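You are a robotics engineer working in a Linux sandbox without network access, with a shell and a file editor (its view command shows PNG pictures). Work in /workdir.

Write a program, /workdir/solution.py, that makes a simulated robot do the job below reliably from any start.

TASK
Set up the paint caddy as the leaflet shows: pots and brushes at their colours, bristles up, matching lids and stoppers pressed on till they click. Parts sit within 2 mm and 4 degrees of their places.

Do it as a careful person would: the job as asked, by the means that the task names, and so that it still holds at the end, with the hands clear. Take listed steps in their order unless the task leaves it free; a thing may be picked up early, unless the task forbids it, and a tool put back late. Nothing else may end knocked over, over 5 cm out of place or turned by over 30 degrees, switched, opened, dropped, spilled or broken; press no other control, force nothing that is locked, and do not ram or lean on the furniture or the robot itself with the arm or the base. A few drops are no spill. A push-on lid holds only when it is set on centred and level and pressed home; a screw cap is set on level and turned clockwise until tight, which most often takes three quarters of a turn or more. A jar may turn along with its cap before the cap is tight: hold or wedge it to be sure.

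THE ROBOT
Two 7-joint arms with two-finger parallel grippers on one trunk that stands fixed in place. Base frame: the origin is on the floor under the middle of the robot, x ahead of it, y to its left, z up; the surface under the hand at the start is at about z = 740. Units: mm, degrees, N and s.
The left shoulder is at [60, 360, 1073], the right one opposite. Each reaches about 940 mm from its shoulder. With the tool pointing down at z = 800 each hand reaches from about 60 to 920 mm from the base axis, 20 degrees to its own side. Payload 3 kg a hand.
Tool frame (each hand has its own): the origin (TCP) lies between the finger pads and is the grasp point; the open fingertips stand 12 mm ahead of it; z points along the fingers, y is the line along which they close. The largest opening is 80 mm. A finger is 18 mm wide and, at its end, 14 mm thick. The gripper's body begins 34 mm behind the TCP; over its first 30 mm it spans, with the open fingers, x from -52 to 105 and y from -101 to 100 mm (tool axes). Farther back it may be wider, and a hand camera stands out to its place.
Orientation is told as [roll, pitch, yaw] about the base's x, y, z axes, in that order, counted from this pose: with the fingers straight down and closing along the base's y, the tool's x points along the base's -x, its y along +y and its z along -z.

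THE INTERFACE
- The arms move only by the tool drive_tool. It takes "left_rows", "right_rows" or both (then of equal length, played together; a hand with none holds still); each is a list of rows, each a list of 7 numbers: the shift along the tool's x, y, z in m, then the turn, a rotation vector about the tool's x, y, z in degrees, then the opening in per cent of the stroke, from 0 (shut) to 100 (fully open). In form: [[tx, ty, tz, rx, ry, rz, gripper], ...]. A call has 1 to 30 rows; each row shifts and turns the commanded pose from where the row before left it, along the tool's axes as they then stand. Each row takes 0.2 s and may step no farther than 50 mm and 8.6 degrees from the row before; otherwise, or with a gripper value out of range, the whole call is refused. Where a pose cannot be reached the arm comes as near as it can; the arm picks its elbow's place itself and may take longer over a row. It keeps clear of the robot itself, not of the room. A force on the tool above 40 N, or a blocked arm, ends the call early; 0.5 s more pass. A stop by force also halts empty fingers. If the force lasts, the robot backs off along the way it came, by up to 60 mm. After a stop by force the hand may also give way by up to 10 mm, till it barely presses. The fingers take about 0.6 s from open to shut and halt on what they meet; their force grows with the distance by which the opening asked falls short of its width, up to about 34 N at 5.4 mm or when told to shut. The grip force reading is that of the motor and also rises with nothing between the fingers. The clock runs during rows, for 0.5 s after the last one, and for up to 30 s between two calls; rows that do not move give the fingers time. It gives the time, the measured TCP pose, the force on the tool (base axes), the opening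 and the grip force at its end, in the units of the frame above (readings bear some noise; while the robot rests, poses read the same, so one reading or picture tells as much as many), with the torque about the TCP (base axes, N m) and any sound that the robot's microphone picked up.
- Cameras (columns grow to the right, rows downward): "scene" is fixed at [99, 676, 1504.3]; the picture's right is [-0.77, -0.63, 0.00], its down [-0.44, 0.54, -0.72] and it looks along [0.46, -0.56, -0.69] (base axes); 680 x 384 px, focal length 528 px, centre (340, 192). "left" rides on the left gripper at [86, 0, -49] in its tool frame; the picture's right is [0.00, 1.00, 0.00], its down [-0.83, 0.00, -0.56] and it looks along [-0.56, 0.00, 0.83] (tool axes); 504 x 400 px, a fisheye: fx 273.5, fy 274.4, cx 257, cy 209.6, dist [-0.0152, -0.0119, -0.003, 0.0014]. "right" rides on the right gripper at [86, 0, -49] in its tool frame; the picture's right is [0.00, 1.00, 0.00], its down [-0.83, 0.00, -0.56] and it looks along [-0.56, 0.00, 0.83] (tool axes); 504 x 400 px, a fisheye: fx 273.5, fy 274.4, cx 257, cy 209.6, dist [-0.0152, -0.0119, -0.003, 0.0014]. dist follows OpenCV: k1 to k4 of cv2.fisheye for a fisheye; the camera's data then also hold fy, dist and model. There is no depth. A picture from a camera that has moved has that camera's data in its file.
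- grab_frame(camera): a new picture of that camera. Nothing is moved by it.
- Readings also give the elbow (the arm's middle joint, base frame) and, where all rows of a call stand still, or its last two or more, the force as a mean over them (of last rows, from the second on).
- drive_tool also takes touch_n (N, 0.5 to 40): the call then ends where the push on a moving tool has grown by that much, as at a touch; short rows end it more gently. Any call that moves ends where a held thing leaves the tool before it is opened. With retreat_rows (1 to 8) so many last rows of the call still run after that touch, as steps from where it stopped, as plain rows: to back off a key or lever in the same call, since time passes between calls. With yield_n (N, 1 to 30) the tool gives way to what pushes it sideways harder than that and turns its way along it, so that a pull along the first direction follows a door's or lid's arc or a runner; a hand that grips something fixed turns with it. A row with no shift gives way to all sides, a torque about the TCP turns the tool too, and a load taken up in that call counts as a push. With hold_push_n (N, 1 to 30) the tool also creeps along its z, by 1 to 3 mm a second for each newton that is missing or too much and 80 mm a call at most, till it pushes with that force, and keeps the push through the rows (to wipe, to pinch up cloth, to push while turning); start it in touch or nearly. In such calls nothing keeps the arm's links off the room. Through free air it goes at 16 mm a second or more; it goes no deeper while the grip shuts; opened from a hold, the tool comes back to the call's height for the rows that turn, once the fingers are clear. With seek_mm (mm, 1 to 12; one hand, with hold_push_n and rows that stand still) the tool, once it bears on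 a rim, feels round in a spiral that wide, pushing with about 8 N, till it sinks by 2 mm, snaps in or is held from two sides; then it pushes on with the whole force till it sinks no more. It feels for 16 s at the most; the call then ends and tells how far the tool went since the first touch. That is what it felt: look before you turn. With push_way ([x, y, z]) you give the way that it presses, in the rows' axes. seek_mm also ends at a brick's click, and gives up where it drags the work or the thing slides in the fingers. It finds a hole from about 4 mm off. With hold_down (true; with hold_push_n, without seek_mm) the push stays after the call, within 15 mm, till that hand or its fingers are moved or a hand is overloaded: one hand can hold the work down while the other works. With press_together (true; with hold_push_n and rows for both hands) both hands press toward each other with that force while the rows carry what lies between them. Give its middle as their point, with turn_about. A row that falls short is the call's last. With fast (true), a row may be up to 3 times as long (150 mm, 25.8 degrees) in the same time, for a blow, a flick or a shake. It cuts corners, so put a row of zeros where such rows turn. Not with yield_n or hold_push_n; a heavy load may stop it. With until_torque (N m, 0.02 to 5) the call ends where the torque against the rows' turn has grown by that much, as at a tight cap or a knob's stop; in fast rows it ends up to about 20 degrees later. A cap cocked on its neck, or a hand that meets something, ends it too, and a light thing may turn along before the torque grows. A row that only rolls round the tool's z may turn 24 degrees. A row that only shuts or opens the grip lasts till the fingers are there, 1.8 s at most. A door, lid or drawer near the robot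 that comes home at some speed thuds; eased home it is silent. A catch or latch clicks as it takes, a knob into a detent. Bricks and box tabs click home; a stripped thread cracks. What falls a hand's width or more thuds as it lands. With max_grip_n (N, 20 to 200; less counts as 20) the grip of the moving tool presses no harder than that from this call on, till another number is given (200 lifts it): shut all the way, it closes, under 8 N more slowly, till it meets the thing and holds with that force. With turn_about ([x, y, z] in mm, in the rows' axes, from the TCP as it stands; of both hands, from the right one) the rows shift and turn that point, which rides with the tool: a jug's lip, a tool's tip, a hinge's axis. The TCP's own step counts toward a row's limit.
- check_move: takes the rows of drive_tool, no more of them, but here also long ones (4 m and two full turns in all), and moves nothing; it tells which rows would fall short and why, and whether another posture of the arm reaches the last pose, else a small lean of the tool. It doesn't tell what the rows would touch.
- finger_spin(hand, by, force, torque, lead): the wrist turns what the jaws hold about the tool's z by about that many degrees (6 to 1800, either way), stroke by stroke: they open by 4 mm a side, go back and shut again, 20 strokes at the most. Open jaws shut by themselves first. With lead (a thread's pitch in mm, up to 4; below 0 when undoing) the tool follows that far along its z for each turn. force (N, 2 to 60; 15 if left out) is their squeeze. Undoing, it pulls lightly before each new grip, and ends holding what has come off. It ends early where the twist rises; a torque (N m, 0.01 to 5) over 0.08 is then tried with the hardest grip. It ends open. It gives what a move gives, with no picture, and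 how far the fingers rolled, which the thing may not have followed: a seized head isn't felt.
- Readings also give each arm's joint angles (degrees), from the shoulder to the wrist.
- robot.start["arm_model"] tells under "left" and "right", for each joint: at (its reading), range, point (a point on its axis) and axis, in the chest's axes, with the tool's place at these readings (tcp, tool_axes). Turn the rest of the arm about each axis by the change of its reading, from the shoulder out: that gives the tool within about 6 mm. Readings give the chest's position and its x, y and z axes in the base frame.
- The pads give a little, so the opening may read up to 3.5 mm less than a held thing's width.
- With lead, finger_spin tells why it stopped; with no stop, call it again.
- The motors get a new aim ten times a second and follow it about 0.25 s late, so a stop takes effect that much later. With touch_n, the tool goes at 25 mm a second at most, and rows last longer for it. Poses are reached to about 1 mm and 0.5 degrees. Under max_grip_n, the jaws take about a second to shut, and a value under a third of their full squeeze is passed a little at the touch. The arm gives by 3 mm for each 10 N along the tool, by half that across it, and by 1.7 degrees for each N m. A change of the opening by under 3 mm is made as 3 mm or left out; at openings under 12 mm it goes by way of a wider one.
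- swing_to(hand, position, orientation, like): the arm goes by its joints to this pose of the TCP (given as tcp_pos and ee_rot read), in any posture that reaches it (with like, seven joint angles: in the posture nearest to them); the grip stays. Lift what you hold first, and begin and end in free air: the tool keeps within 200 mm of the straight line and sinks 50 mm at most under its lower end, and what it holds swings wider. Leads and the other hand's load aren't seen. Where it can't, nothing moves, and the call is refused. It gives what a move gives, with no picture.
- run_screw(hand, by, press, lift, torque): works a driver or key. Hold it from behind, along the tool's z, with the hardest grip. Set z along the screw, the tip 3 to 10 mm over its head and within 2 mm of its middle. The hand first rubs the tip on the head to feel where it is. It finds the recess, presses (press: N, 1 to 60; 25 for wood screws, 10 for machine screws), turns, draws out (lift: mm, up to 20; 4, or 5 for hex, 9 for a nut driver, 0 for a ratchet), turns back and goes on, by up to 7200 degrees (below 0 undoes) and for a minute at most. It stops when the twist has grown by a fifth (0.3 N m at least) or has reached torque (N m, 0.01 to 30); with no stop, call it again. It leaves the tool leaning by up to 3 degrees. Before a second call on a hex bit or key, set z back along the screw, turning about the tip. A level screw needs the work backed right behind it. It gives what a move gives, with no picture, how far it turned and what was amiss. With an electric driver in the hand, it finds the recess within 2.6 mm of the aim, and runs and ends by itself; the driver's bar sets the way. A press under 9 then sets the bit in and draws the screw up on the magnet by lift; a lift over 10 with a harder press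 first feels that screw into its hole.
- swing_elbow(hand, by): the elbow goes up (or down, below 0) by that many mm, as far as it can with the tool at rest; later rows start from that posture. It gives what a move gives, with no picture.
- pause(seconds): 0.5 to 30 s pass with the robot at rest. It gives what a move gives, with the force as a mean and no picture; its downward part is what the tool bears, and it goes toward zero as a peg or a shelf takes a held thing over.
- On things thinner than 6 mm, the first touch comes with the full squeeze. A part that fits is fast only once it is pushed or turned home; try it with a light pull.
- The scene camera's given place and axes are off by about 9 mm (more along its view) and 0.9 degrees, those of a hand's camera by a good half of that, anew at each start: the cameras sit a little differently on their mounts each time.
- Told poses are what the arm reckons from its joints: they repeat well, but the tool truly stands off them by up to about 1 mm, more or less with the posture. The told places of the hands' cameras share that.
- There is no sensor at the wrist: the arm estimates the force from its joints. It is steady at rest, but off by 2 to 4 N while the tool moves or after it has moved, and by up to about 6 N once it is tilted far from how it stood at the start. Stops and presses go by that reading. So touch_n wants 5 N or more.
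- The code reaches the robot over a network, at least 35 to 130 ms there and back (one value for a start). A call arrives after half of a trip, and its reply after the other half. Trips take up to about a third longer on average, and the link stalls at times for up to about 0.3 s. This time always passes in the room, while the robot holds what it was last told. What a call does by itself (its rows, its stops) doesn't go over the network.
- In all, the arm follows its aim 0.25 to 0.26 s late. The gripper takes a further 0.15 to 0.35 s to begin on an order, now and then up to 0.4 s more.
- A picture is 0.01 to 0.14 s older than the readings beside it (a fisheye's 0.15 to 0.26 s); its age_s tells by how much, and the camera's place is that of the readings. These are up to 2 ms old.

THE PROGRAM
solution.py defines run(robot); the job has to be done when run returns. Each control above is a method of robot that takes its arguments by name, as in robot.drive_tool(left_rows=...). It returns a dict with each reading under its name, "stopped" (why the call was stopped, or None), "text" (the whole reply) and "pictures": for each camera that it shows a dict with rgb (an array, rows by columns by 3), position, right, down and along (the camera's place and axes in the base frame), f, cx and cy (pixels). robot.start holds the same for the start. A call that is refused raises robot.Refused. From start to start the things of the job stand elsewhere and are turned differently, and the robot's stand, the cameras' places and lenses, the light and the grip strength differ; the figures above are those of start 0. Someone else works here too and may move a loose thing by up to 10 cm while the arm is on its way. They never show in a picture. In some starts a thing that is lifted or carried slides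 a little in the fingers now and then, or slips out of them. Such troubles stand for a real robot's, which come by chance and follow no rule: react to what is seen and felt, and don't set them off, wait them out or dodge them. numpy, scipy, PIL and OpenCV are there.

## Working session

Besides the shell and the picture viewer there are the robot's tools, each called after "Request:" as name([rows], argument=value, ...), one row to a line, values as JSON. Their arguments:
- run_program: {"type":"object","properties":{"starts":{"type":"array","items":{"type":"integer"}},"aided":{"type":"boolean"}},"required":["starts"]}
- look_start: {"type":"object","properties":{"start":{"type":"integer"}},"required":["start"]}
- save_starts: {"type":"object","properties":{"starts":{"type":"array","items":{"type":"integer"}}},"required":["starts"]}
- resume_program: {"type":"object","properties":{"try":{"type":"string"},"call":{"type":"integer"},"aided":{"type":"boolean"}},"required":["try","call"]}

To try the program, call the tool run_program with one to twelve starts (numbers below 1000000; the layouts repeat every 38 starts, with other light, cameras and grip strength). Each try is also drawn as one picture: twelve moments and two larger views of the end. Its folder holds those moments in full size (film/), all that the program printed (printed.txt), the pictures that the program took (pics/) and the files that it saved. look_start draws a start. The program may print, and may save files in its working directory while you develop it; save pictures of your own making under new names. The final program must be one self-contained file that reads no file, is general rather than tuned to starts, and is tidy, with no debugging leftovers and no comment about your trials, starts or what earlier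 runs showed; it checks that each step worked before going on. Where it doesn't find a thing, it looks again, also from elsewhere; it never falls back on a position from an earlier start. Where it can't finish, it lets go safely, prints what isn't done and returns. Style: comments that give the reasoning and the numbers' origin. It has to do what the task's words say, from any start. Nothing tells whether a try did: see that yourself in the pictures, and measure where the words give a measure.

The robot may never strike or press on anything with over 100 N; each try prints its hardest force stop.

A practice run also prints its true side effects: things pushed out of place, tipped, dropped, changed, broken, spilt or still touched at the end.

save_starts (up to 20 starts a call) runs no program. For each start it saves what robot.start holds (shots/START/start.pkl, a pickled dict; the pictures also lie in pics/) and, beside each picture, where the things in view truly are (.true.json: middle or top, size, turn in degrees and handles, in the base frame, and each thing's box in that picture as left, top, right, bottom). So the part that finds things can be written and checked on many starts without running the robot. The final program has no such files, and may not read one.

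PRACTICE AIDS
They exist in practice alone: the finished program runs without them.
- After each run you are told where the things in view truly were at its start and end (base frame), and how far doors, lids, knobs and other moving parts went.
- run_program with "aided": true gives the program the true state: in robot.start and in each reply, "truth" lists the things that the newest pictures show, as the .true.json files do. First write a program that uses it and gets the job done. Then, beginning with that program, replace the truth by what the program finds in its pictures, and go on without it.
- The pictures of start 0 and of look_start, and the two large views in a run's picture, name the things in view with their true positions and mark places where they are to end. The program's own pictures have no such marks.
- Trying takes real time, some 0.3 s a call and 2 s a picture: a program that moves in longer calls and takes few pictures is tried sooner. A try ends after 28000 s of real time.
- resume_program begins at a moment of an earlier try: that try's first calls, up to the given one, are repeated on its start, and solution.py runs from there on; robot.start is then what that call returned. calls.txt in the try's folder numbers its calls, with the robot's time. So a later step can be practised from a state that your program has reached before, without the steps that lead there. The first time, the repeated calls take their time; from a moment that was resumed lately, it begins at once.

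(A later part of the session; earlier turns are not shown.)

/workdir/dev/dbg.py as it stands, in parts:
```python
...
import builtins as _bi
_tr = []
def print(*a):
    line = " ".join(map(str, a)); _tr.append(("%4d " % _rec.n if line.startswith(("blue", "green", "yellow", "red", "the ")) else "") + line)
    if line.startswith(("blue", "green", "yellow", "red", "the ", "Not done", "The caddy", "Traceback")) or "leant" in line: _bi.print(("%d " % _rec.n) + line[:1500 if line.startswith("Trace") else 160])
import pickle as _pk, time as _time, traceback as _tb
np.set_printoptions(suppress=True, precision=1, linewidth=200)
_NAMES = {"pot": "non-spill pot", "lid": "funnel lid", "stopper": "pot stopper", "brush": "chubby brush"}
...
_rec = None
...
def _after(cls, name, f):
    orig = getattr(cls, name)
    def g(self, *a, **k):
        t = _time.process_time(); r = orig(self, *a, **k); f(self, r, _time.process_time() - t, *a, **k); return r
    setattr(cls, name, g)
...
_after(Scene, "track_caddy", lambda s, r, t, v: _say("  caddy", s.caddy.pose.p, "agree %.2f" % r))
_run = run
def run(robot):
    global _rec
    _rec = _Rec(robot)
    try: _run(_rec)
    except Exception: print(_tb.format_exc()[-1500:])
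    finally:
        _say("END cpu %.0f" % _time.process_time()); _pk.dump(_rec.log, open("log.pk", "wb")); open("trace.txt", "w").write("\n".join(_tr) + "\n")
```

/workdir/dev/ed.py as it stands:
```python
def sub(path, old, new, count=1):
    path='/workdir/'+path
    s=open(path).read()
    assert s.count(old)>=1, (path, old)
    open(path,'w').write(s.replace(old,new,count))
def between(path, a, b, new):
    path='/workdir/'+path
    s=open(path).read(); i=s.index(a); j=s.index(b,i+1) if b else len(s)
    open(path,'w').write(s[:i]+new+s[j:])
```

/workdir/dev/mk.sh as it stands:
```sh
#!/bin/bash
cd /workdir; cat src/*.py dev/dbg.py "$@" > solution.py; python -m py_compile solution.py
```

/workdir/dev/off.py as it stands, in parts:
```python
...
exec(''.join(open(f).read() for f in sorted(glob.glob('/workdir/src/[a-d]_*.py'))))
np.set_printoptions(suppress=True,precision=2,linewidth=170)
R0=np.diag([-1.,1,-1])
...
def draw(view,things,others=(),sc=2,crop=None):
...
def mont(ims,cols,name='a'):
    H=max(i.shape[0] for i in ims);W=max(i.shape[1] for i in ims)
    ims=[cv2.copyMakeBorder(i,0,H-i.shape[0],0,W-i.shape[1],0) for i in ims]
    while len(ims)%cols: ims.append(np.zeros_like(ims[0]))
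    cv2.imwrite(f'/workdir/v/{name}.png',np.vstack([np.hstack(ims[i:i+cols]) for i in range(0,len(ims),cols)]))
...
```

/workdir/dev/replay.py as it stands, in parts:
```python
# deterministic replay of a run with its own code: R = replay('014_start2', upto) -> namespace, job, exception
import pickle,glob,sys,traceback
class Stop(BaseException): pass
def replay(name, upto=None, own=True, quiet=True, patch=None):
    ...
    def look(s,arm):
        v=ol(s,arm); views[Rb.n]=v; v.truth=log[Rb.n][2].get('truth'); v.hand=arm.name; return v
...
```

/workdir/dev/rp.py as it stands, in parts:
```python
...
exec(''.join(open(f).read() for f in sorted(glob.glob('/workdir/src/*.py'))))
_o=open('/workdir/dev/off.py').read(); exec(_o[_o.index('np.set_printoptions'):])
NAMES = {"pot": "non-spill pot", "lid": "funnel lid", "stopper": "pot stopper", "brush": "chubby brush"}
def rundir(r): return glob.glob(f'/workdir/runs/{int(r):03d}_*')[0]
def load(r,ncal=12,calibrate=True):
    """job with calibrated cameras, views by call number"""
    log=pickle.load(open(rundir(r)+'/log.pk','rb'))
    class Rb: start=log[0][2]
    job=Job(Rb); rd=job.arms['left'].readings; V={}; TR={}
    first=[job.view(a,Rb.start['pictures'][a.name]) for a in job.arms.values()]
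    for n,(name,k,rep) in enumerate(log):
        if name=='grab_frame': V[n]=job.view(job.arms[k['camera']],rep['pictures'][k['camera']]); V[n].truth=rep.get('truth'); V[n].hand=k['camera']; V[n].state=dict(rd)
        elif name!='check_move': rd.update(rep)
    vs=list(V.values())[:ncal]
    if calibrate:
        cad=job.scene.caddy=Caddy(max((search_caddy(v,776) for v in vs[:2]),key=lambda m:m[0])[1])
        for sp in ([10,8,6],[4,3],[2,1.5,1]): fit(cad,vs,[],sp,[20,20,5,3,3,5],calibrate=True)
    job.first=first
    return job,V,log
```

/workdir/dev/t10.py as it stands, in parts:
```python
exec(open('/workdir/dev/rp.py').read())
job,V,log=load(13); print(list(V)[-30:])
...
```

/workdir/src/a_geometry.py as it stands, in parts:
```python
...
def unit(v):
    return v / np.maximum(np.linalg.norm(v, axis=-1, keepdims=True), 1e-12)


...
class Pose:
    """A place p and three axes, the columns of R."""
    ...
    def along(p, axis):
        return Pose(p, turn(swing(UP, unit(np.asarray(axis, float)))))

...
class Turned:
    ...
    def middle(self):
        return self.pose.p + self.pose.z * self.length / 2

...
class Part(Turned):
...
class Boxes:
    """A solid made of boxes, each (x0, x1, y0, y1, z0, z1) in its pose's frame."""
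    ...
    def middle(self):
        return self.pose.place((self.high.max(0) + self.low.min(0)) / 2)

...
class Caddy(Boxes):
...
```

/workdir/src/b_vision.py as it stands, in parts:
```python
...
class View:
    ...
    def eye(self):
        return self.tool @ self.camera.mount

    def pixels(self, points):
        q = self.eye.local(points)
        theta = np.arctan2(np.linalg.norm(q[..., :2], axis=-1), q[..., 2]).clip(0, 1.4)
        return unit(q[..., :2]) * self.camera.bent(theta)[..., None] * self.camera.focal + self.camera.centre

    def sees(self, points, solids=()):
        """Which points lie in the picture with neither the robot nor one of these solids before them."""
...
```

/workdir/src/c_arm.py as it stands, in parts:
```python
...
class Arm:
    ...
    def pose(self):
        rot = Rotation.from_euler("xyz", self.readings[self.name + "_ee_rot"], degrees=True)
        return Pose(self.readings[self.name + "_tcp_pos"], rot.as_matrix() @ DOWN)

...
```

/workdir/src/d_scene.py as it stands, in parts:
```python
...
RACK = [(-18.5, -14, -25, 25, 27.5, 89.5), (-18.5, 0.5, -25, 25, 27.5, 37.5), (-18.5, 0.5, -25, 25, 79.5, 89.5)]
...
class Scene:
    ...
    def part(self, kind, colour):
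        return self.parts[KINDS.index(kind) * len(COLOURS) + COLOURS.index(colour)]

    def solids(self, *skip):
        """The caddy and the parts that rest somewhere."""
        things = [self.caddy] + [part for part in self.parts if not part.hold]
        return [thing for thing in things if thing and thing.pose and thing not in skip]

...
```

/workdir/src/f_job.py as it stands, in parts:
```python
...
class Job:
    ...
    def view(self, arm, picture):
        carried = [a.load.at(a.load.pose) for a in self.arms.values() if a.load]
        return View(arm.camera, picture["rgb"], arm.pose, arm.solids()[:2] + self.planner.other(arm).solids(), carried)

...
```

Request:
run_program(starts=[0,6,7,9,10,15,19,27], aided=true)

```text
start 0: the program ran to its end; ended at 961 s after 625 calls; force stops 0; side effects: none; picture: runs/016_start0/film.png
truly, at the start (base frame, mm): paint caddy middle [503.0, 55.0, 761.0], turned -127.0 degrees; non-spill pot middle [655.0, 277.0, 775.0], turned -90.0 degrees; chubby brush middle [739.0, 78.0, 764.0], turned -90.0 degrees; non-spill pot middle [525.0, 294.0, 775.0], turned -76.0 degrees; chubby brush middle [739.0, -14.0, 764.0], turned -90.0 degrees; non-spill pot middle [660.0, 406.0, 775.0], turned 140.0 degrees; chubby brush middle [739.0, 32.0, 764.0], turned -90.0 degrees; non-spill pot middle [498.0, 422.0, 772.0], turned 170.0 degrees; chubby brush middle [739.0, 124.0, 764.0], turned -90.0 degrees; funnel lid middle [556.0, -295.0, 753.0], turned 127.0 degrees; pot stopper middle [742.0, -127.0, 758.0], turned -177.0 degrees; funnel lid middle [643.0, -249.0, 753.0], turned 177.0 degrees; pot stopper middle [800.0, -97.0, 758.0], turned 59.0 degrees; funnel lid middle [502.0, -180.0, 752.0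], turned 86.0 degrees; pot stopper middle [793.0, 224.0, 758.0], turned 104.0 degrees; funnel lid middle [655.0, -167.0, 753.0], turned 0.0 degrees
truly, at the end (base frame, mm): paint caddy middle [503.0, 55.0, 761.0], turned -127.0 degrees; non-spill pot middle [557.0, 156.0, 785.0], turned -160.0 degrees; chubby brush middle [601.0, 122.0, 825.0], turned 179.0 degrees; non-spill pot middle [511.0, 95.0, 783.0], turned 117.0 degrees; chubby brush middle [555.0, 61.0, 823.0], turned 177.0 degrees; non-spill pot middle [466.0, 35.0, 781.0], turned -76.0 degrees; chubby brush middle [508.0, 0.0, 822.0], turned 177.0 degrees; non-spill pot middle [421.0, -27.0, 779.0], turned 32.0 degrees; chubby brush middle [463.0, -61.0, 820.0], turned -2.0 degrees; funnel lid middle [556.0, 156.0, 810.0], turned 24.0 degrees; pot stopper middle [556.0, 156.0, 819.0], turned 96.0 degrees; funnel lid middle [510.0, 95.0, 808.0], turned -130.0 degrees; pot stopper middle [510.0, 95.0, 817.0], turned 61.0 degrees; funnel lid middle [465.0, 35.0, 806.0], turned 113.0 degrees; pot stopper middle [465.0, 35.0, 815.0], turned -101.0 degrees; funnel lid middle [420.0, -27.0, 804.0], turned 71.0 degrees
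377 red stopper: the jaws did not meet it
385 red stopper: it is not where it was
625 The caddy is set up.

start 6: the program ran to its end; ended at 880 s after 587 calls; force stops 0; side effects: none; picture: runs/016_start6/film.png
truly, at the start (base frame, mm): paint caddy middle [485.0, 31.0, 760.0], turned 130.0 degrees; non-spill pot middle [658.0, 227.0, 775.0], turned -91.0 degrees; chubby brush middle [740.0, 27.0, 764.0], turned -91.0 degrees; non-spill pot middle [568.0, 250.0, 775.0], turned -121.0 degrees; chubby brush middle [739.0, -65.0, 764.0], turned -91.0 degrees; non-spill pot middle [671.0, 329.0, 775.0], turned -56.0 degrees; chubby brush middle [739.0, -19.0, 764.0], turned -91.0 degrees; non-spill pot middle [544.0, 347.0, 775.0], turned 58.0 degrees; chubby brush middle [740.0, 73.0, 764.0], turned -91.0 degrees; funnel lid middle [510.0, -347.0, 751.0], turned 24.0 degrees; pot stopper middle [723.0, -215.0, 758.0], turned -2.0 degrees; funnel lid middle [651.0, -307.0, 753.0], turned -1.0 degrees; pot stopper middle [709.0, -149.0, 758.0], turned -177.0 degrees; funnel lid middle [502.0, -221.0, 753.0], turned -74.0 degrees; pot stopper middle [774.0, 151.0, 758.0], turned -142.0 degrees; funnel lid middle [653.0, -217.0, 753.0], turned -1.0 degrees
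truly, at the end (base frame, mm): paint caddy middle [485.0, 31.0, 760.0], turned 129.0 degrees; non-spill pot middle [569.0, -47.0, 785.0], turned -19.0 degrees; chubby brush middle [521.0, -84.0, 822.0], turned 177.0 degrees; non-spill pot middle [520.0, 12.0, 783.0], turned -127.0 degrees; chubby brush middle [474.0, -25.0, 820.0], turned 176.0 degrees; non-spill pot middle [472.0, 71.0, 782.0], turned -132.0 degrees; chubby brush middle [426.0, 35.0, 819.0], turned -4.0 degrees; non-spill pot middle [425.0, 130.0, 780.0], turned 143.0 degrees; chubby brush middle [378.0, 94.0, 817.0], turned 177.0 degrees; funnel lid middle [568.0, -47.0, 810.0], turned -150.0 degrees; pot stopper middle [567.0, -47.0, 819.0], turned 38.0 degrees; funnel lid middle [519.0, 12.0, 808.0], turned 52.0 degrees; pot stopper middle [519.0, 12.0, 817.0], turned -103.0 degrees; funnel lid middle [471.0, 71.0, 806.0], turned -50.0 degrees; pot stopper middle [471.0, 71.0, 815.0], turned 22.0 degrees; funnel lid middle [424.0, 130.0, 805.0], turned 23.0 degrees
587 The caddy is set up.

start 7: the program ran to its end; ended at 953 s after 616 calls; force stops 0; side effects: none; picture: runs/016_start7/film.png
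truly, at the start (base frame, mm): paint caddy middle [630.0, 155.0, 761.0], turned -90.0 degrees; non-spill pot middle [705.0, 377.0, 775.0], turned -90.0 degrees; chubby brush middle [789.0, 178.0, 764.0], turned -90.0 degrees; non-spill pot middle [600.0, 357.0, 775.0], turned 166.0 degrees; chubby brush middle [789.0, 86.0, 764.0], turned -90.0 degrees; non-spill pot middle [735.0, 509.0, 775.0], turned 100.0 degrees; chubby brush middle [789.0, 132.0, 764.0], turned -90.0 degrees; non-spill pot middle [649.0, 461.0, 775.0], turned -119.0 degrees; chubby brush middle [789.0, 224.0, 764.0], turned -90.0 degrees; funnel lid middle [658.0, -177.0, 753.0], turned -92.0 degrees; pot stopper middle [850.0, -1.0, 758.0], turned -69.0 degrees; funnel lid middle [750.0, -170.0, 753.0], turned 123.0 degrees; pot stopper middle [769.0, 23.0, 758.0], turned 88.0 degrees; funnel lid middle [577.0, -74.0, 753.0], turned -25.0 degrees; pot stopper middle [841.0, 279.0, 758.0], turned 129.0 degrees; funnel lid middle [705.0, -67.0, 753.0], turned 0.0 degrees
truly, at the end (base frame, mm): paint caddy middle [633.0, 162.0, 761.0], turned -92.0 degrees; non-spill pot middle [621.0, 277.0, 783.0], turned 149.0 degrees; chubby brush middle [679.0, 275.0, 821.0], turned -141.0 degrees; non-spill pot middle [619.0, 201.0, 783.0], turned -178.0 degrees; chubby brush middle [677.0, 199.0, 821.0], turned -141.0 degrees; non-spill pot middle [616.0, 125.0, 783.0], turned 71.0 degrees; chubby brush middle [674.0, 123.0, 821.0], turned 39.0 degrees; non-spill pot middle [614.0, 49.0, 783.0], turned -141.0 degrees; chubby brush middle [671.0, 47.0, 821.0], turned -50.0 degrees; funnel lid middle [621.0, 277.0, 808.0], turned 78.0 degrees; pot stopper middle [621.0, 277.0, 817.0], turned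 -45.0 degrees; funnel lid middle [619.0, 201.0, 808.0], turned 4.0 degrees; pot stopper middle [619.0, 201.0, 817.0], turned 87.0 degrees; funnel lid middle [616.0, 125.0, 808.0], turned 19.0 degrees; pot stopper middle [616.0, 125.0, 817.0], turned 101.0 degrees; funnel lid middle [614.0, 49.0, 808.0], turned -40.0 degrees
383 red stopper: it does not sit in the fingers as it should
616 The caddy is set up.

start 9: the program ran to its end; ended at 912 s after 615 calls; force stops 0; side effects: none; picture: runs/016_start9/film.png
truly, at the start (base frame, mm): paint caddy middle [535.0, 185.0, 760.0], turned -167.0 degrees; non-spill pot middle [701.0, 369.0, 775.0], turned -156.0 degrees; chubby brush middle [787.0, 181.0, 764.0], turned -90.0 degrees; non-spill pot middle [567.0, 399.0, 775.0], turned 10.0 degrees; chubby brush middle [787.0, 89.0, 764.0], turned -90.0 degrees; non-spill pot middle [685.0, 489.0, 775.0], turned -54.0 degrees; chubby brush middle [787.0, 135.0, 764.0], turned -90.0 degrees; non-spill pot middle [594.0, 487.0, 775.0], turned -77.0 degrees; chubby brush middle [787.0, 227.0, 764.0], turned -90.0 degrees; funnel lid middle [556.0, -144.0, 753.0], turned 75.0 degrees; pot stopper middle [805.0, -24.0, 758.0], turned -91.0 degrees; funnel lid middle [688.0, -168.0, 753.0], turned 3.0 degrees; pot stopper middle [747.0, 21.0, 758.0], turned 127.0 degrees; funnel lid middle [462.0, 13.0, 747.0], turned -10.0 degrees; pot stopper middle [821.0, 282.0, 758.0], turned 4.0 degrees; funnel lid middle [704.0, -64.0, 753.0], turned 0.0 degrees
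truly, at the end (base frame, mm): paint caddy middle [535.0, 185.0, 760.0], turned -167.0 degrees; non-spill pot middle [641.0, 227.0, 786.0], turned -68.0 degrees; chubby brush middle [653.0, 171.0, 825.0], turned 12.0 degrees; non-spill pot middle [567.0, 210.0, 783.0], turned 78.0 degrees; chubby brush middle [579.0, 153.0, 822.0], turned -3.0 degrees; non-spill pot middle [493.0, 192.0, 781.0], turned 142.0 degrees; chubby brush middle [503.0, 135.0, 820.0], turned 179.0 degrees; non-spill pot middle [419.0, 174.0, 779.0], turned 151.0 degrees; chubby brush middle [432.0, 118.0, 818.0], turned 92.0 degrees; funnel lid middle [640.0, 227.0, 810.0], turned 76.0 degrees; pot stopper middle [640.0, 227.0, 819.0], turned -42.0 degrees; funnel lid middle [566.0, 210.0, 808.0], turned 86.0 degrees; pot stopper middle [566.0, 210.0, 817.0], turned -10.0 degrees; funnel lid middle [492.0, 192.0, 806.0], turned -64.0 degrees; pot stopper middle [492.0, 192.0, 815.0], turned 150.0 degrees; funnel lid middle [418.0, 174.0, 803.0], turned 51.0 degrees
222 yellow lid: the right arm was stopped: stopped in row 7 (right hand): the held thing left the tool; the commanded pose is now the measured one
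223 yellow lid: it has slipped out of the fingers
615 The caddy is set up.

start 10: the program ran to its end; ended at 988 s after 671 calls; force stops 0; side effects: none; picture: runs/016_start10/film.png
truly, at the start (base frame, mm): paint caddy middle [630.0, 5.0, 761.0], turned -90.0 degrees; non-spill pot middle [705.0, 227.0, 775.0], turned -90.0 degrees; chubby brush middle [789.0, 28.0, 764.0], turned -90.0 degrees; non-spill pot middle [565.0, 233.0, 775.0], turned -1.0 degrees; chubby brush middle [789.0, -64.0, 764.0], turned -90.0 degrees; non-spill pot middle [712.0, 344.0, 775.0], turned 44.0 degrees; chubby brush middle [789.0, -18.0, 764.0], turned -90.0 degrees; non-spill pot middle [574.0, 310.0, 775.0], turned -141.0 degrees; chubby brush middle [789.0, 74.0, 764.0], turned -90.0 degrees; funnel lid middle [591.0, -355.0, 753.0], turned 50.0 degrees; pot stopper middle [851.0, -191.0, 758.0], turned -51.0 degrees; funnel lid middle [685.0, -350.0, 753.0], turned -73.0 degrees; pot stopper middle [755.0, -139.0, 758.0], turned 159.0 degrees; funnel lid middle [573.0, -209.0, 753.0], turned -121.0 degrees; pot stopper middle [811.0, 204.0, 758.0], turned -32.0 degrees; funnel lid middle [705.0, -217.0, 753.0], turned 0.0 degrees
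truly, at the end (base frame, mm): paint caddy middle [632.0, 8.0, 761.0], turned -90.0 degrees; non-spill pot middle [616.0, 122.0, 783.0], turned 25.0 degrees; chubby brush middle [674.0, 122.0, 821.0], turned 25.0 degrees; non-spill pot middle [616.0, 46.0, 783.0], turned 1.0 degrees; chubby brush middle [674.0, 46.0, 821.0], turned 51.0 degrees; non-spill pot middle [616.0, -30.0, 783.0], turned 32.0 degrees; chubby brush middle [675.0, -30.0, 821.0], turned 40.0 degrees; non-spill pot middle [616.0, -107.0, 783.0], turned 177.0 degrees; chubby brush middle [675.0, -106.0, 821.0], turned 131.0 degrees; funnel lid middle [616.0, 122.0, 808.0], turned -82.0 degrees; pot stopper middle [616.0, 122.0, 817.0], turned 43.0 degrees; funnel lid middle [616.0, 46.0, 808.0], turned -54.0 degrees; pot stopper middle [616.0, 46.0, 817.0], turned 21.0 degrees; funnel lid middle [616.0, -30.0, 808.0], turned -49.0 degrees; pot stopper middle [616.0, -30.0, 817.0], turned -141.0 degrees; funnel lid middle [616.0, -107.0, 808.0], turned 11.0 degrees
144 red pot: the left arm was stopped: stopped in row 19 (left hand): the held thing left the tool; the commanded pose is now the measured one
145 red pot: it has slipped out of the fingers
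165 red pot: the left arm was stopped: stopped in row 5 (left hand): the held thing left the tool; the commanded pose is now the measured one
166 red pot: it has slipped out of the fingers
306 red lid: there is less room round it than it seemed
335 blue stopper: no hand has the reach and the room for it
336 blue stopper: no hand has the reach and the room for it
337 blue stopper: no hand has the reach and the room for it
338 blue stopper: no hand has the reach and the room for it
430 blue stopper: no hand has the reach and the room for it
431 blue stopper: no hand has the reach and the room for it
432 blue stopper: no hand has the reach and the room for it
433 blue stopper: no hand has the reach and the room for it
434 blue stopper: no hand has the reach and the room for it
435 blue stopper: no hand has the reach and the room for it
436 blue stopper: no hand has the reach and the room for it
437 blue stopper: no hand has the reach and the room for it
644 blue stopper: no hand has the reach and the room for it
645 blue stopper: no hand has the reach and the room for it
646 blue stopper: no hand has the reach and the room for it
647 blue stopper: no hand has the reach and the room for it
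648 blue stopper: no hand has the reach and the room for it
649 blue stopper: no hand has the reach and the room for it
650 blue stopper: no hand has the reach and the room for it
651 blue stopper: no hand has the reach and the room for it
652 blue stopper: no hand has the reach and the room for it
653 blue stopper: no hand has the reach and the room for it
654 blue stopper: no hand has the reach and the room for it
655 blue stopper: no hand has the reach and the room for it
671 Not done: blue stopper

start 15: the program ran to its end; ended at 933 s after 620 calls; force stops 0; side effects: none; picture: runs/016_start15/film.png
truly, at the start (base frame, mm): paint caddy middle [473.0, 245.0, 760.0], turned -14.0 degrees; non-spill pot middle [655.0, 427.0, 775.0], turned -90.0 degrees; chubby brush middle [739.0, 228.0, 764.0], turned -90.0 degrees; non-spill pot middle [433.0, 416.0, 769.0], turned -10.0 degrees; chubby brush middle [739.0, 136.0, 764.0], turned -90.0 degrees; non-spill pot middle [703.0, 519.0, 775.0], turned -173.0 degrees; chubby brush middle [739.0, 182.0, 764.0], turned -90.0 degrees; non-spill pot middle [606.0, 521.0, 775.0], turned 95.0 degrees; chubby brush middle [739.0, 274.0, 764.0], turned -90.0 degrees; funnel lid middle [536.0, -116.0, 753.0], turned -162.0 degrees; pot stopper middle [745.0, -5.0, 758.0], turned 0.0 degrees; funnel lid middle [699.0, -93.0, 753.0], turned 63.0 degrees; pot stopper middle [720.0, 40.0, 758.0], turned -101.0 degrees; funnel lid middle [495.0, -34.0, 751.0], turned 1.0 degrees; pot stopper middle [745.0, 350.0, 758.0], turned 0.0 degrees; funnel lid middle [644.0, 6.0, 753.0], turned -86.0 degrees
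truly, at the end (base frame, mm): paint caddy middle [473.0, 246.0, 760.0], turned -14.0 degrees; non-spill pot middle [357.0, 257.0, 779.0], turned 164.0 degrees; chubby brush middle [368.0, 313.0, 817.0], turned 180.0 degrees; non-spill pot middle [432.0, 240.0, 781.0], turned -33.0 degrees; chubby brush middle [444.0, 296.0, 820.0], turned 0.0 degrees; non-spill pot middle [505.0, 221.0, 783.0], turned -101.0 degrees; chubby brush middle [518.0, 278.0, 822.0], turned -165.0 degrees; non-spill pot middle [579.0, 203.0, 785.0], turned -22.0 degrees; chubby brush middle [591.0, 260.0, 824.0], turned -165.0 degrees; funnel lid middle [357.0, 257.0, 803.0], turned -100.0 degrees; pot stopper middle [356.0, 257.0, 812.0], turned -95.0 degrees; funnel lid middle [431.0, 240.0, 805.0], turned 141.0 degrees; pot stopper middle [431.0, 240.0, 814.0], turned -80.0 degrees; funnel lid middle [504.0, 221.0, 808.0], turned -153.0 degrees; pot stopper middle [504.0, 221.0, 817.0], turned -42.0 degrees; funnel lid middle [578.0, 203.0, 810.0], turned 131.0 degrees
142 red pot: the jaws did not meet it
151 red pot: it is not where it was
620 The caddy is set up.

start 19: the program ran to its end; ended at 1609 s after 1044 calls; force stops 1, the hardest at 40 N; side effects: none; picture: runs/016_start19/film.png
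truly, at the start (base frame, mm): paint caddy middle [630.0, 155.0, 761.0], turned -90.0 degrees; non-spill pot middle [689.0, 359.0, 775.0], turned 11.0 degrees; chubby brush middle [789.0, 178.0, 764.0], turned -90.0 degrees; non-spill pot middle [615.0, 377.0, 775.0], turned -90.0 degrees; chubby brush middle [789.0, 86.0, 764.0], turned -90.0 degrees; non-spill pot middle [712.0, 503.0, 775.0], turned 67.0 degrees; chubby brush middle [789.0, 132.0, 764.0], turned -90.0 degrees; non-spill pot middle [595.0, 446.0, 775.0], turned 176.0 degrees; chubby brush middle [789.0, 224.0, 764.0], turned -90.0 degrees; funnel lid middle [572.0, -207.0, 751.0], turned -84.0 degrees; pot stopper middle [854.0, -52.0, 758.0], turned -99.0 degrees; funnel lid middle [739.0, -169.0, 753.0], turned 26.0 degrees; pot stopper middle [763.0, 18.0, 758.0], turned -117.0 degrees; funnel lid middle [586.0, -75.0, 753.0], turned -37.0 degrees; pot stopper middle [882.0, 269.0, 753.0], turned 101.0 degrees; funnel lid middle [705.0, -67.0, 753.0], turned 0.0 degrees
truly, at the end (base frame, mm): paint caddy middle [632.0, 155.0, 761.0], turned -90.0 degrees; non-spill pot middle [615.0, 269.0, 783.0], turned -160.0 degrees; chubby brush middle [674.0, 269.0, 821.0], turned -126.0 degrees; non-spill pot middle [616.0, 193.0, 783.0], turned -94.0 degrees; chubby brush middle [674.0, 193.0, 821.0], turned -140.0 degrees; non-spill pot middle [616.0, 117.0, 783.0], turned 61.0 degrees; chubby brush middle [674.0, 118.0, 821.0], turned -35.0 degrees; non-spill pot middle [616.0, 41.0, 783.0], turned -105.0 degrees; chubby brush middle [674.0, 41.0, 821.0], turned -21.0 degrees; funnel lid middle [615.0, 269.0, 808.0], turned -126.0 degrees; pot stopper middle [615.0, 269.0, 817.0], turned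 -81.0 degrees; funnel lid middle [616.0, 193.0, 808.0], turned -6.0 degrees; pot stopper middle [616.0, 193.0, 817.0], turned 167.0 degrees; funnel lid middle [616.0, 117.0, 808.0], turned -1.0 degrees; pot stopper middle [471.0, -1.0, 752.0], turned 29.0 degrees; funnel lid middle [616.0, 41.0, 808.0], turned -117.0 degrees
322 green stopper: it did not go home
331 green stopper: it does not sit in the fingers as it should
353 green stopper: it does not sit in the fingers as it should
362 green stopper: it does not sit in the fingers as it should
415 red stopper: it does not sit in the fingers as it should
456 green stopper: it does not sit in the fingers as it should
465 green stopper: it does not sit in the fingers as it should
497 green stopper: it did not go home
516 green stopper: it did not go home
548 green stopper: it did not go home
567 green stopper: it did not go home
580 green stopper: it is not where it was
594 green stopper: it is not where it was
821 green stopper: it does not sit in the fingers as it should
831 green stopper: it does not sit in the fingers as it should
859 green stopper: it does not sit in the fingers as it should
869 green stopper: it does not sit in the fingers as it should
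897 green stopper: it does not sit in the fingers as it should
907 green stopper: it does not sit in the fingers as it should
935 green stopper: it does not sit in the fingers as it should
945 green stopper: it does not sit in the fingers as it should
973 green stopper: it does not sit in the fingers as it should
983 green stopper: it does not sit in the fingers as it should
1011 green stopper: it does not sit in the fingers as it should
1021 green stopper: it does not sit in the fingers as it should
1044 Not done: green stopper

start 27: the program ran to its end; ended at 980 s after 643 calls; force stops 0; side effects: none; picture: runs/016_start27/film.png
truly, at the start (base frame, mm): paint caddy middle [505.0, 130.0, 760.0], turned 92.0 degrees; non-spill pot middle [643.0, 292.0, 775.0], turned 142.0 degrees; chubby brush middle [742.0, 136.0, 764.0], turned -90.0 degrees; non-spill pot middle [568.0, 334.0, 775.0], turned -90.0 degrees; chubby brush middle [742.0, 44.0, 764.0], turned -90.0 degrees; non-spill pot middle [628.0, 470.0, 775.0], turned 32.0 degrees; chubby brush middle [742.0, 90.0, 764.0], turned -90.0 degrees; non-spill pot middle [538.0, 436.0, 775.0], turned 9.0 degrees; chubby brush middle [742.0, 182.0, 764.0], turned -90.0 degrees; funnel lid middle [524.0, -256.0, 751.0], turned 0.0 degrees; pot stopper middle [779.0, -80.0, 758.0], turned 156.0 degrees; funnel lid middle [693.0, -217.0, 753.0], turned -21.0 degrees; pot stopper middle [713.0, -45.0, 758.0], turned -96.0 degrees; funnel lid middle [511.0, -112.0, 753.0], turned -104.0 degrees; pot stopper middle [805.0, 250.0, 758.0], turned -112.0 degrees; funnel lid middle [658.0, -110.0, 753.0], turned 0.0 degrees
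truly, at the end (base frame, mm): paint caddy middle [504.0, 131.0, 760.0], turned 92.0 degrees; non-spill pot middle [521.0, 18.0, 784.0], turned 63.0 degrees; chubby brush middle [459.0, 16.0, 817.0], turned -180.0 degrees; non-spill pot middle [519.0, 94.0, 784.0], turned -161.0 degrees; chubby brush middle [456.0, 92.0, 817.0], turned -30.0 degrees; non-spill pot middle [516.0, 170.0, 783.0], turned 89.0 degrees; chubby brush middle [453.0, 167.0, 817.0], turned -38.0 degrees; non-spill pot middle [514.0, 246.0, 783.0], turned 37.0 degrees; chubby brush middle [452.0, 244.0, 817.0], turned -1.0 degrees; funnel lid middle [519.0, 18.0, 808.0], turned 83.0 degrees; pot stopper middle [519.0, 18.0, 817.0], turned -6.0 degrees; funnel lid middle [517.0, 94.0, 808.0], turned 173.0 degrees; pot stopper middle [516.0, 94.0, 817.0], turned 82.0 degrees; funnel lid middle [514.0, 170.0, 808.0], turned -25.0 degrees; pot stopper middle [514.0, 170.0, 817.0], turned -106.0 degrees; funnel lid middle [512.0, 246.0, 808.0], turned 150.0 degrees
68 blue pot: the left arm was stopped: stopped in row 4 (left hand): the held thing left the tool; the commanded pose is now the measured one
69 blue pot: it has slipped out of the fingers
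212 green lid: it is not where it was
226 green lid: it is not where it was
643 The caddy is set up.
```

```bash
cd /workdir; grep -E "survey|^     " runs/016_start{10,19}/trace.txt | cut -c10-170; sed -n '/PLAN green stopper/,/PLAN yellow stopper/p' runs/016_start19/trace.txt | head -42 | cut -c1-230; grep -n -B3 -A3 "above 40\|40 N" runs/016_start19/trace.txt | head -20| cut -c1-250; grep -A9 "PLAN red stopper" runs/016_start7/trace.txt | cut -c1-160
```

```text
start10/trace.txt:  56    84s survey cpu 13 caddy [630.    4.4 775.7] tilt 0.0 leaflet 887.0 rack 4
start10/trace.txt:     blue stopper [875.5 230.1 752.2] [0.86, 0.02, 0.51] err [64.5 26.1 -5.8] tilt 59/0
start19/trace.txt:  56    86s survey cpu 13 caddy [630.1 155.  776.2] tilt 0.1 leaflet 890.0 rack 4
start19/trace.txt:     green stopper [877.5 269.3 755.3] [-0.26, -0.0, 0.97] err [-4.5  0.3  2.3] tilt 15/103
 296   447s PLAN green stopper [877.5 269.3 755.3] left insert phi 0 lean/yaw [  0. -15.   1.] cpu 0.3
 308   463s   grip left 25.4 err [-1.1  0.7  1.9] tilt 21/103 hold [-0.2  0.  23.5]
 312   472s   hold [-5.7  0.3 30.2] axis [ 4.6 -0.1] agree 0.00 err [-4.2 -0.5 -4.5] tilt 5/125
 312   472s   caddy [630.8 155.1 776.2] agree 0.99
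   touch [ 0.1 -0.   0. ] -1.8191868906879796 False
   press [ 0.5 -0.6 -7. ] False [-4.6  1.9 10.8]
   press [-0.4 -0.6 -8.4] False [-6.   1.4 17. ]
 322 green stopper: it did not go home
 331 green stopper: it does not sit in the fingers as it should
 337   518s PLAN green stopper [470.7  -0.2 747.1] left insert phi 0 lean/yaw [ -0.  -0. -48.] cpu 0.3
 349   532s   grip left 17.9 err [0.4 0.5 3.6] tilt 7/174 hold [ 0.1 -0.  23.9]
 353 green stopper: it does not sit in the fingers as it should
 362 green stopper: it does not sit in the fingers as it should
 368   568s PLAN yellow stopper [763.1  17.8 758.2] left insert phi 0 lean/yaw [-0.  0. 56.] cpu 0.3
 436   666s PLAN green stopper [470.4   0.1 756.5] left insert phi 0 lean/yaw [ 0.  0. -0.] cpu 0.3
 452   693s   grip left 25.4 err [ 1.1 -0.4  1.8] tilt 5/180 hold [-0.5 -0.  23.4]
 456 green stopper: it does not sit in the fingers as it should
 465 green stopper: it does not sit in the fingers as it should
 471   722s PLAN green stopper [469.5   0.1 754.1] left insert phi 0 lean/yaw [   0.    0. -192.] cpu 0.3
 483   740s   grip left 18.3 err [ 0.2 -0.8  4.7] tilt 0/180 hold [ 0.1  0.  23. ]
 487   748s   hold [-2.4 -0.1 27.2] axis [ 2.5 -0. ] agree 0.00 err [ 1.7 -0.8  0.2] tilt 3/180
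 487   748s   caddy [631.2 155.7 776.2] agree 0.97
   touch [-0.2  0.5 -0. ] -4.250178227153946 False
   press [ 0.6 -0.6 -4.7] False [-5.   1.1 17.1]
   press [ 1.2 -0.8 -5.4] False [-9.2  2.3 26.8]
 497 green stopper: it did not go home
 506   776s   hold [-1.   0.6 25.6] axis [ 1.8 -0.2] agree 0.00 err [ 1.2 -0.4  1.4] tilt 1/177
 506   776s   caddy [631.2 155.5 776.2] agree 0.94
   touch [-0.3 -0.  -0. ] -3.1807849143293825 False
   press [ 1.2 -0.5 -3.7] False [-5.2  1.4 19.5]
   press [ 1.4 -0.9 -3.7] False [-9.1  4.  30.7]
 516 green stopper: it did not go home
   [520 drive_tool] stopped in row 14 (left hand): the force on the tool passed its limit at 40 N (the readings are from after the stop); the commanded pose is now the measured one
 522   802s PLAN green stopper [469.7   0.1 753.6] left insert phi 0 lean/yaw [  -0.    0. -135.] cpu 0.3
 534   818s   grip left 18.3 err [0.2 0.3 4.7] tilt 0/180 hold [-0.3  0.  23. ]
 538   825s   hold [-2.6  0.  27.2] axis [ 2.1 -0. ] agree 0.00 err [ 2.1 -1.1  0.2] tilt 2/180
 538   825s   caddy [631.4 155.4 776.2] agree 0.95
   touch [-0.  0. -0.] -4.24350536474495 False
   press [ 0.5 -0.8 -4.6] False [-2.6 -1.7 14.8]
   press [ 1.3 -0.9 -5.1] False [-5.4  0.5 24.9]
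 548 green stopper: it did not go home
 557   853s   hold [-3.1  0.3 27. ] axis [ 2.2 -0.1] agree 0.00 err [ 2.7 -1.2  0.7] tilt 0/177
124-   press [ 1.2 -0.5 -3.7] False [-5.2  1.4 19.5]
125-   press [ 1.4 -0.9 -3.7] False [-9.1  4.  30.7]
126- 516 green stopper: it did not go home
127:   [520 drive_tool] stopped in row 14 (left hand): the force on the tool passed its limit at 40 N (the readings are from after the stop); the commanded pose is now the measured one
128- 522   802s PLAN green stopper [469.7   0.1 753.6] left insert phi 0 lean/yaw [  -0.    0. -135.] cpu 0.3
129- 534   818s   grip left 18.3 err [0.2 0.3 4.7] tilt 0/180 hold [-0.3  0.  23. ]
130- 538   825s   hold [-2.6  0.  27.2] axis [ 2.1 -0. ] agree 0.00 err [ 2.1 -1.1  0.2] tilt 2/180
 364   554s PLAN red stopper [850.3  -1.4 757.8] right insert phi 30 lean/yaw [  8. -29. 195.] cpu 0.3
 379   581s   grip right 13.5 err [-0.1  0.4  0.5] tilt 0/0 hold [-11.8   0.   23.1]
 383 red stopper: it does not sit in the fingers as it should
 392   596s   hold [-11.7   0.3  23.6] axis [28. -0.] agree 0.91 err [0.5 0.7 0.5] tilt 1/0
 392   596s   caddy [632.9 162.6 776.1] agree 0.66
   touch [-0.3 -0.4  0. ] 0.38106159427124553 False
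   [399 drive_tool] heard: snap
   press [ 1.2  0.9 -0.8] True [-3.2 -2.  21.8]
 405   614s   caddy [633.1 162.  776.1] agree 0.70
   seated red stopper None
```

```bash
cd /workdir/dev; cat > look.py <<'E'
# look.py RUN colour kind upto k1 k2 ... : crops round a part in given views, with its believed outline
from replay import *
run_,col,kind,upto=sys.argv[1:5]; ks=[int(k) for k in sys.argv[5:]]
ns,job,V,log,F=replay(run_,int(upto))
globals().update({k:v for k,v in ns.items() if k!='print'})
_o=open('/workdir/dev/off.py').read(); exec(_o[_o.index('np.set_printoptions'):])
s=job.scene; p=s.part(kind,col); print(p.middle,p.pose.z,list(V))
if not ks: ks=sorted((k for k in V if V[k].sees(p.middle[None]).all()),key=lambda k:np.linalg.norm(V[k].eye.p-p.middle))[:5]
print([(k,round(np.linalg.norm(V[k].eye.p-p.middle))) for k in ks])
mont([draw(V[k],[p],s.solids(p),4,300) for k in ks]+[cv2.getRectSubPix(draw(V[k],[],(),4),(300,300),tuple(map(float,(V[k].pixels(p.middle)+.5)*4))) for k in ks],len(ks),os.environ.get('O','a')) 
E
sed -i 's/^import pickle,glob,sys,traceback/import pickle,glob,sys,traceback,os/' replay.py
O=a python look.py 016_start19 green stopper 303; O=b python look.py 016_start10 blue stopper 335;  O=c python look.py 016_start19 green stopper 479 474 477; python - <<'E'
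import cv2,numpy as np
I=[cv2.imread(f'/workdir/v/{n}.png') for n in 'abc']
I[2]=np.hstack([I[2][:300],I[2][300:]]); I[2]=cv2.copyMakeBorder(I[2],0,0,0,I[0].shape[1]-I[2].shape[1],0)
cv2.imwrite('/workdir/v/a.png',np.vstack(I))
E
```

```text
[875.5  230.06 752.22] [0.86 0.02 0.51] [5, 8, 11, 14, 18, 21, 26, 29, 32, 35, 39, 42, 45, 48, 53, 56, 60, 63, 72, 81, 85, 88, 97, 105, 109, 112, 121, 129, 133, 136, 149, 152, 156, 159, 170, 173, 177, 180, 190, 198, 204, 207, 216, 229, 236, 239, 248, 262, 265, 268, 275, 278, 287, 299, 303, 306, 311, 314, 323, 335]
[(133, 277), (177, 286), (85, 302), (173, 309), (159, 340)]Traceback (most recent call last):
  File "sol", line 1575, in finish
  File "sol", line 1369, in take_up
  File "sol", line 1240, in look_at
  File "sol", line 1212, in try_travel
  File "sol", line 734, in move
Trouble: the left arm fell short

During handling of the above exception, another exception occurred:

Traceback (most recent call last):
  File "/workdir/dev/look.py", line 4, in <module>
    ns,job,V,log,F=replay(run_,int(upto))
                   ~~~~~~^^^^^^^^^^^^^^^^
  File "/workdir/dev/replay.py", line 33, in replay
    try: ns['run'](Rb())
         ~~~~~~~~~^^^^^^
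  File "sol", line 1619, in run
  File "sol", line 1606, in work
  File "sol", line 1586, in finish
  File "/workdir/dev/replay.py", line 18, in call
    assert log[Rb.n][0]==nm,(Rb.n,nm,log[Rb.n][0])
           ^^^^^^^^^^^^^^^^
AssertionError: (276, 'pause', 'grab_frame')
Traceback (most recent call last):
  File "sol", line 1575, in finish
  File "sol", line 1369, in take_up
  File "sol", line 1240, in look_at
  File "sol", line 1212, in try_travel
  File "sol", line 734, in move
Trouble: the left arm fell short

During handling of the above exception, another exception occurred:

Traceback (most recent call last):
  File "/workdir/dev/look.py", line 4, in <module>
    ns,job,V,log,F=replay(run_,int(upto))
                   ~~~~~~^^^^^^^^^^^^^^^^
  File "/workdir/dev/replay.py", line 33, in replay
    try: ns['run'](Rb())
         ~~~~~~~~~^^^^^^
  File "sol", line 1619, in run
  File "sol", line 1606, in work
  File "sol", line 1586, in finish
  File "/workdir/dev/replay.py", line 18, in call
    assert log[Rb.n][0]==nm,(Rb.n,nm,log[Rb.n][0])
           ^^^^^^^^^^^^^^^^
AssertionError: (276, 'pause', 'grab_frame')
[ WARN:0@0.043] global loadsave.cpp:275 findDecoder imread_('/workdir/v/c.png'): can't open/read file: check file path/integrity
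Traceback (most recent call last):
  File "<stdin>", line 3, in <module>
TypeError: 'NoneType' object is not subscriptable
```

View /workdir/v/a.png

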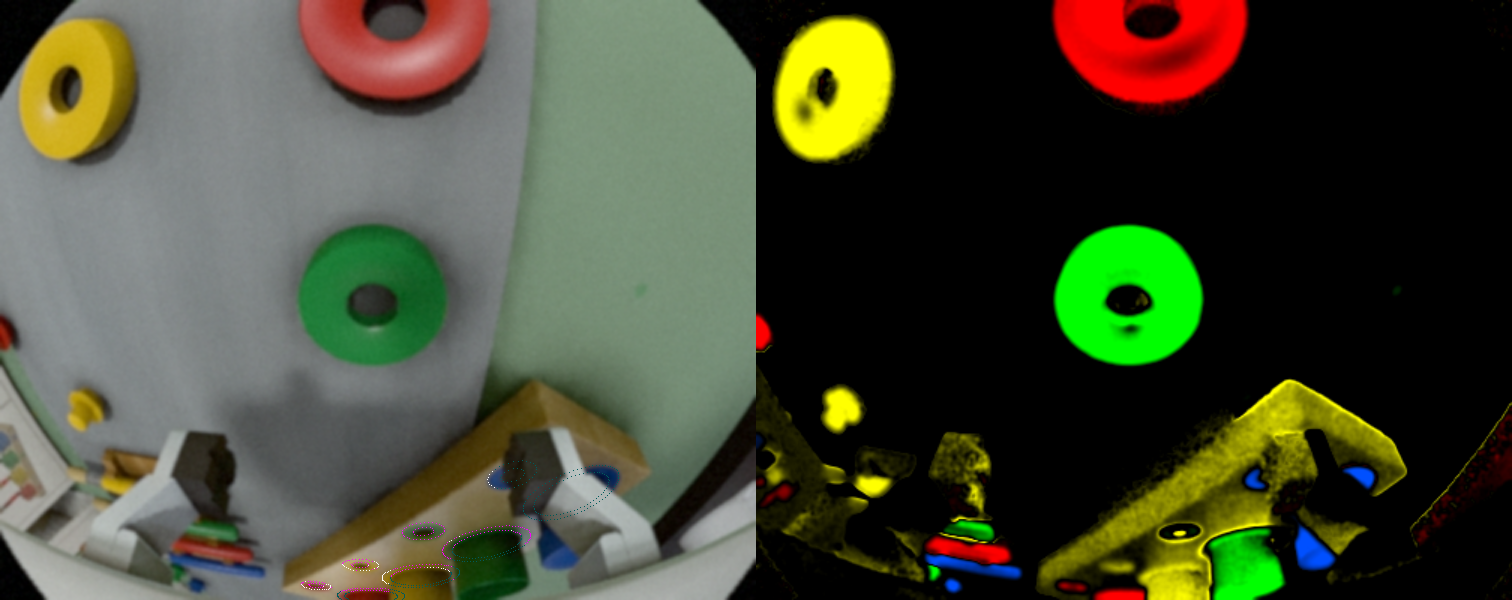

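```bash
cd /workdir/dev; python - <<'E'
exec(open('/workdir/dev/ed.py').read())
sub('dev/dbg.py','_run = run\n','''_snaps = {}
def _P(p): return None if p is None else (p.p, p.R)
def _snap(job, *a, **k):
    s = job.scene
    _snaps[_rec.n] = dict(mounts={h: _P(a.camera.mount) for h, a in job.arms.items()}, caddy=_P(s.caddy.pose) if s.caddy else None, leaflet=s.leaflet_x, rack=[_P(r.pose) for r in s.rack], bare=np.packbits(s.bare),
        parts=[(_P(p.pose), _P(p.hold), p.home, p.placing) for p in s.parts], loads={h: s.parts.index(a.load) if a.load else None for h, a in job.arms.items()}, openings={h: a.opening for h, a in job.arms.items()})
_after(Job, "look", _snap); _after(Job, "survey", _snap); _after(Job, "holder", _snap)
_run = run
''')
sub('dev/dbg.py','''_pk.dump(_rec.log, open("log.pk", "wb"));''','''_pk.dump(_rec.log, open("log.pk", "wb")); _pk.dump(_snaps, open("snaps.pk", "wb"));''')
sub('dev/dbg.py','''or "leant" in line: _bi.print(''','''or "leant" in line:
        _shown.append(line)
        if len(_shown) < 7 or line.startswith(("Not", "The", "Trace")) or "leant" in line: _bi.print(''')
sub('dev/dbg.py','_tr = []','_tr = []; _shown = []')
sub('dev/dbg.py','else 160]','else 110]')
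sub('dev/rp.py',"""def rundir(r): return glob.glob(f'/workdir/runs/{int(r):03d}_*')[0]""","""def rundir(r): return glob.glob(f'/workdir/runs/{r}')[0]""")
sub('dev/rp.py',"elif name!='check_move': rd.update(rep)","elif name!='check_move' and not isinstance(rep,str): rd.update(rep)")
open('/workdir/dev/rp.py','a').write('''
def restore(r,upto):
    """job in the state of the last snapshot up to that call, and the views till then"""
    log=pickle.load(open(rundir(r)+'/log.pk','rb')); S=pickle.load(open(rundir(r)+'/snaps.pk','rb'))
    class Rb: start=log[0][2]
    job=Job(Rb); rd=job.readings; s=job.scene; V={}
    P=lambda x: None if x is None else Pose(*x)
    job.first=[job.view(a,Rb.start['pictures'][a.name]) for a in job.arms.values()]
    for n,(name,k,rep) in enumerate(log[:upto+1]):
        if name not in('check_move','grab_frame') and not isinstance(rep,str): rd.update(rep)
        if n in S:
            d=S[n]; s.caddy=Caddy(P(d['caddy'])) if d['caddy'] else None; s.leaflet_x=d['leaflet']; s.rack=[Boxes(RACK,P(x)) for x in d['rack']]
            s.bare=np.unpackbits(d['bare'])[:s.bare.size].reshape(s.bare.shape)>0
            for p,(a,b,c,e) in zip(s.parts,d['parts']): p.pose,p.hold,p.home,p.placing=P(a),P(b),c,e
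            for h,a in job.arms.items(): a.camera.mount=P(d['mounts'][h]); a.opening=d['openings'][h]; a.load=None if d['loads'][h] is None else s.parts[d['loads'][h]]
        if name=='grab_frame': V[n]=job.view(job.arms[k['camera']],rep['pictures'][k['camera']]); V[n].truth=rep.get('truth'); V[n].hand=k['camera']
    return job,V,log
def crops(views,p,others=(),sc=4,size=300):
    return [draw(v,[p],others,sc,size) for v in views]+[cv2.getRectSubPix(draw(v,[],(),sc),(size,size),tuple(map(float,(v.pixels(p.middle)+.5)*sc))) for v in views]
def nearest(V,point,n=5,upto=1e9,since=0): return sorted((k for k in V if since<=k<=upto and V[k].sees(np.array([point],float)).all()),key=lambda k:np.linalg.norm(V[k].eye.p-point))[:n]
''')
E
cat > t13.py <<'E'
exec(open('rp.py').read())
def st(c,mid,z): z=unit(np.array(z,float)); return Part('stopper',c,Pose.along(np.array(mid)-11.5*z,z))
job,V,log=load('016_start19'); p=st('green',[877.5,269.3,755.3],[-.26,0,.97]); ks=nearest(V,p.middle,4,303); print(ks)
A=crops([V[k] for k in ks],p)[4:]
p=st('green',[469.5,0.1,754.1],[0,0,1]); ks=nearest(V,p.middle,2,480,471); print(ks); B=crops([V[k] for k in ks],p)
job,V,log=load('016_start10'); p=st('blue',[875.5,230.1,752.2],[.86,.02,.51]); ks=nearest(V,p.middle,4,60); print(ks,[np.linalg.norm(V[k].eye.p-p.middle).round() for k in ks])
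C=crops([V[k] for k in ks],p)[4:]
mont(A+B+C,4)
E
python t13.py
```

```text
[303, 300, 279, 276]
[478, 475]
[53, 21, 42, 56] [np.float64(389.0), np.float64(391.0), np.float64(407.0), np.float64(414.0)]
```

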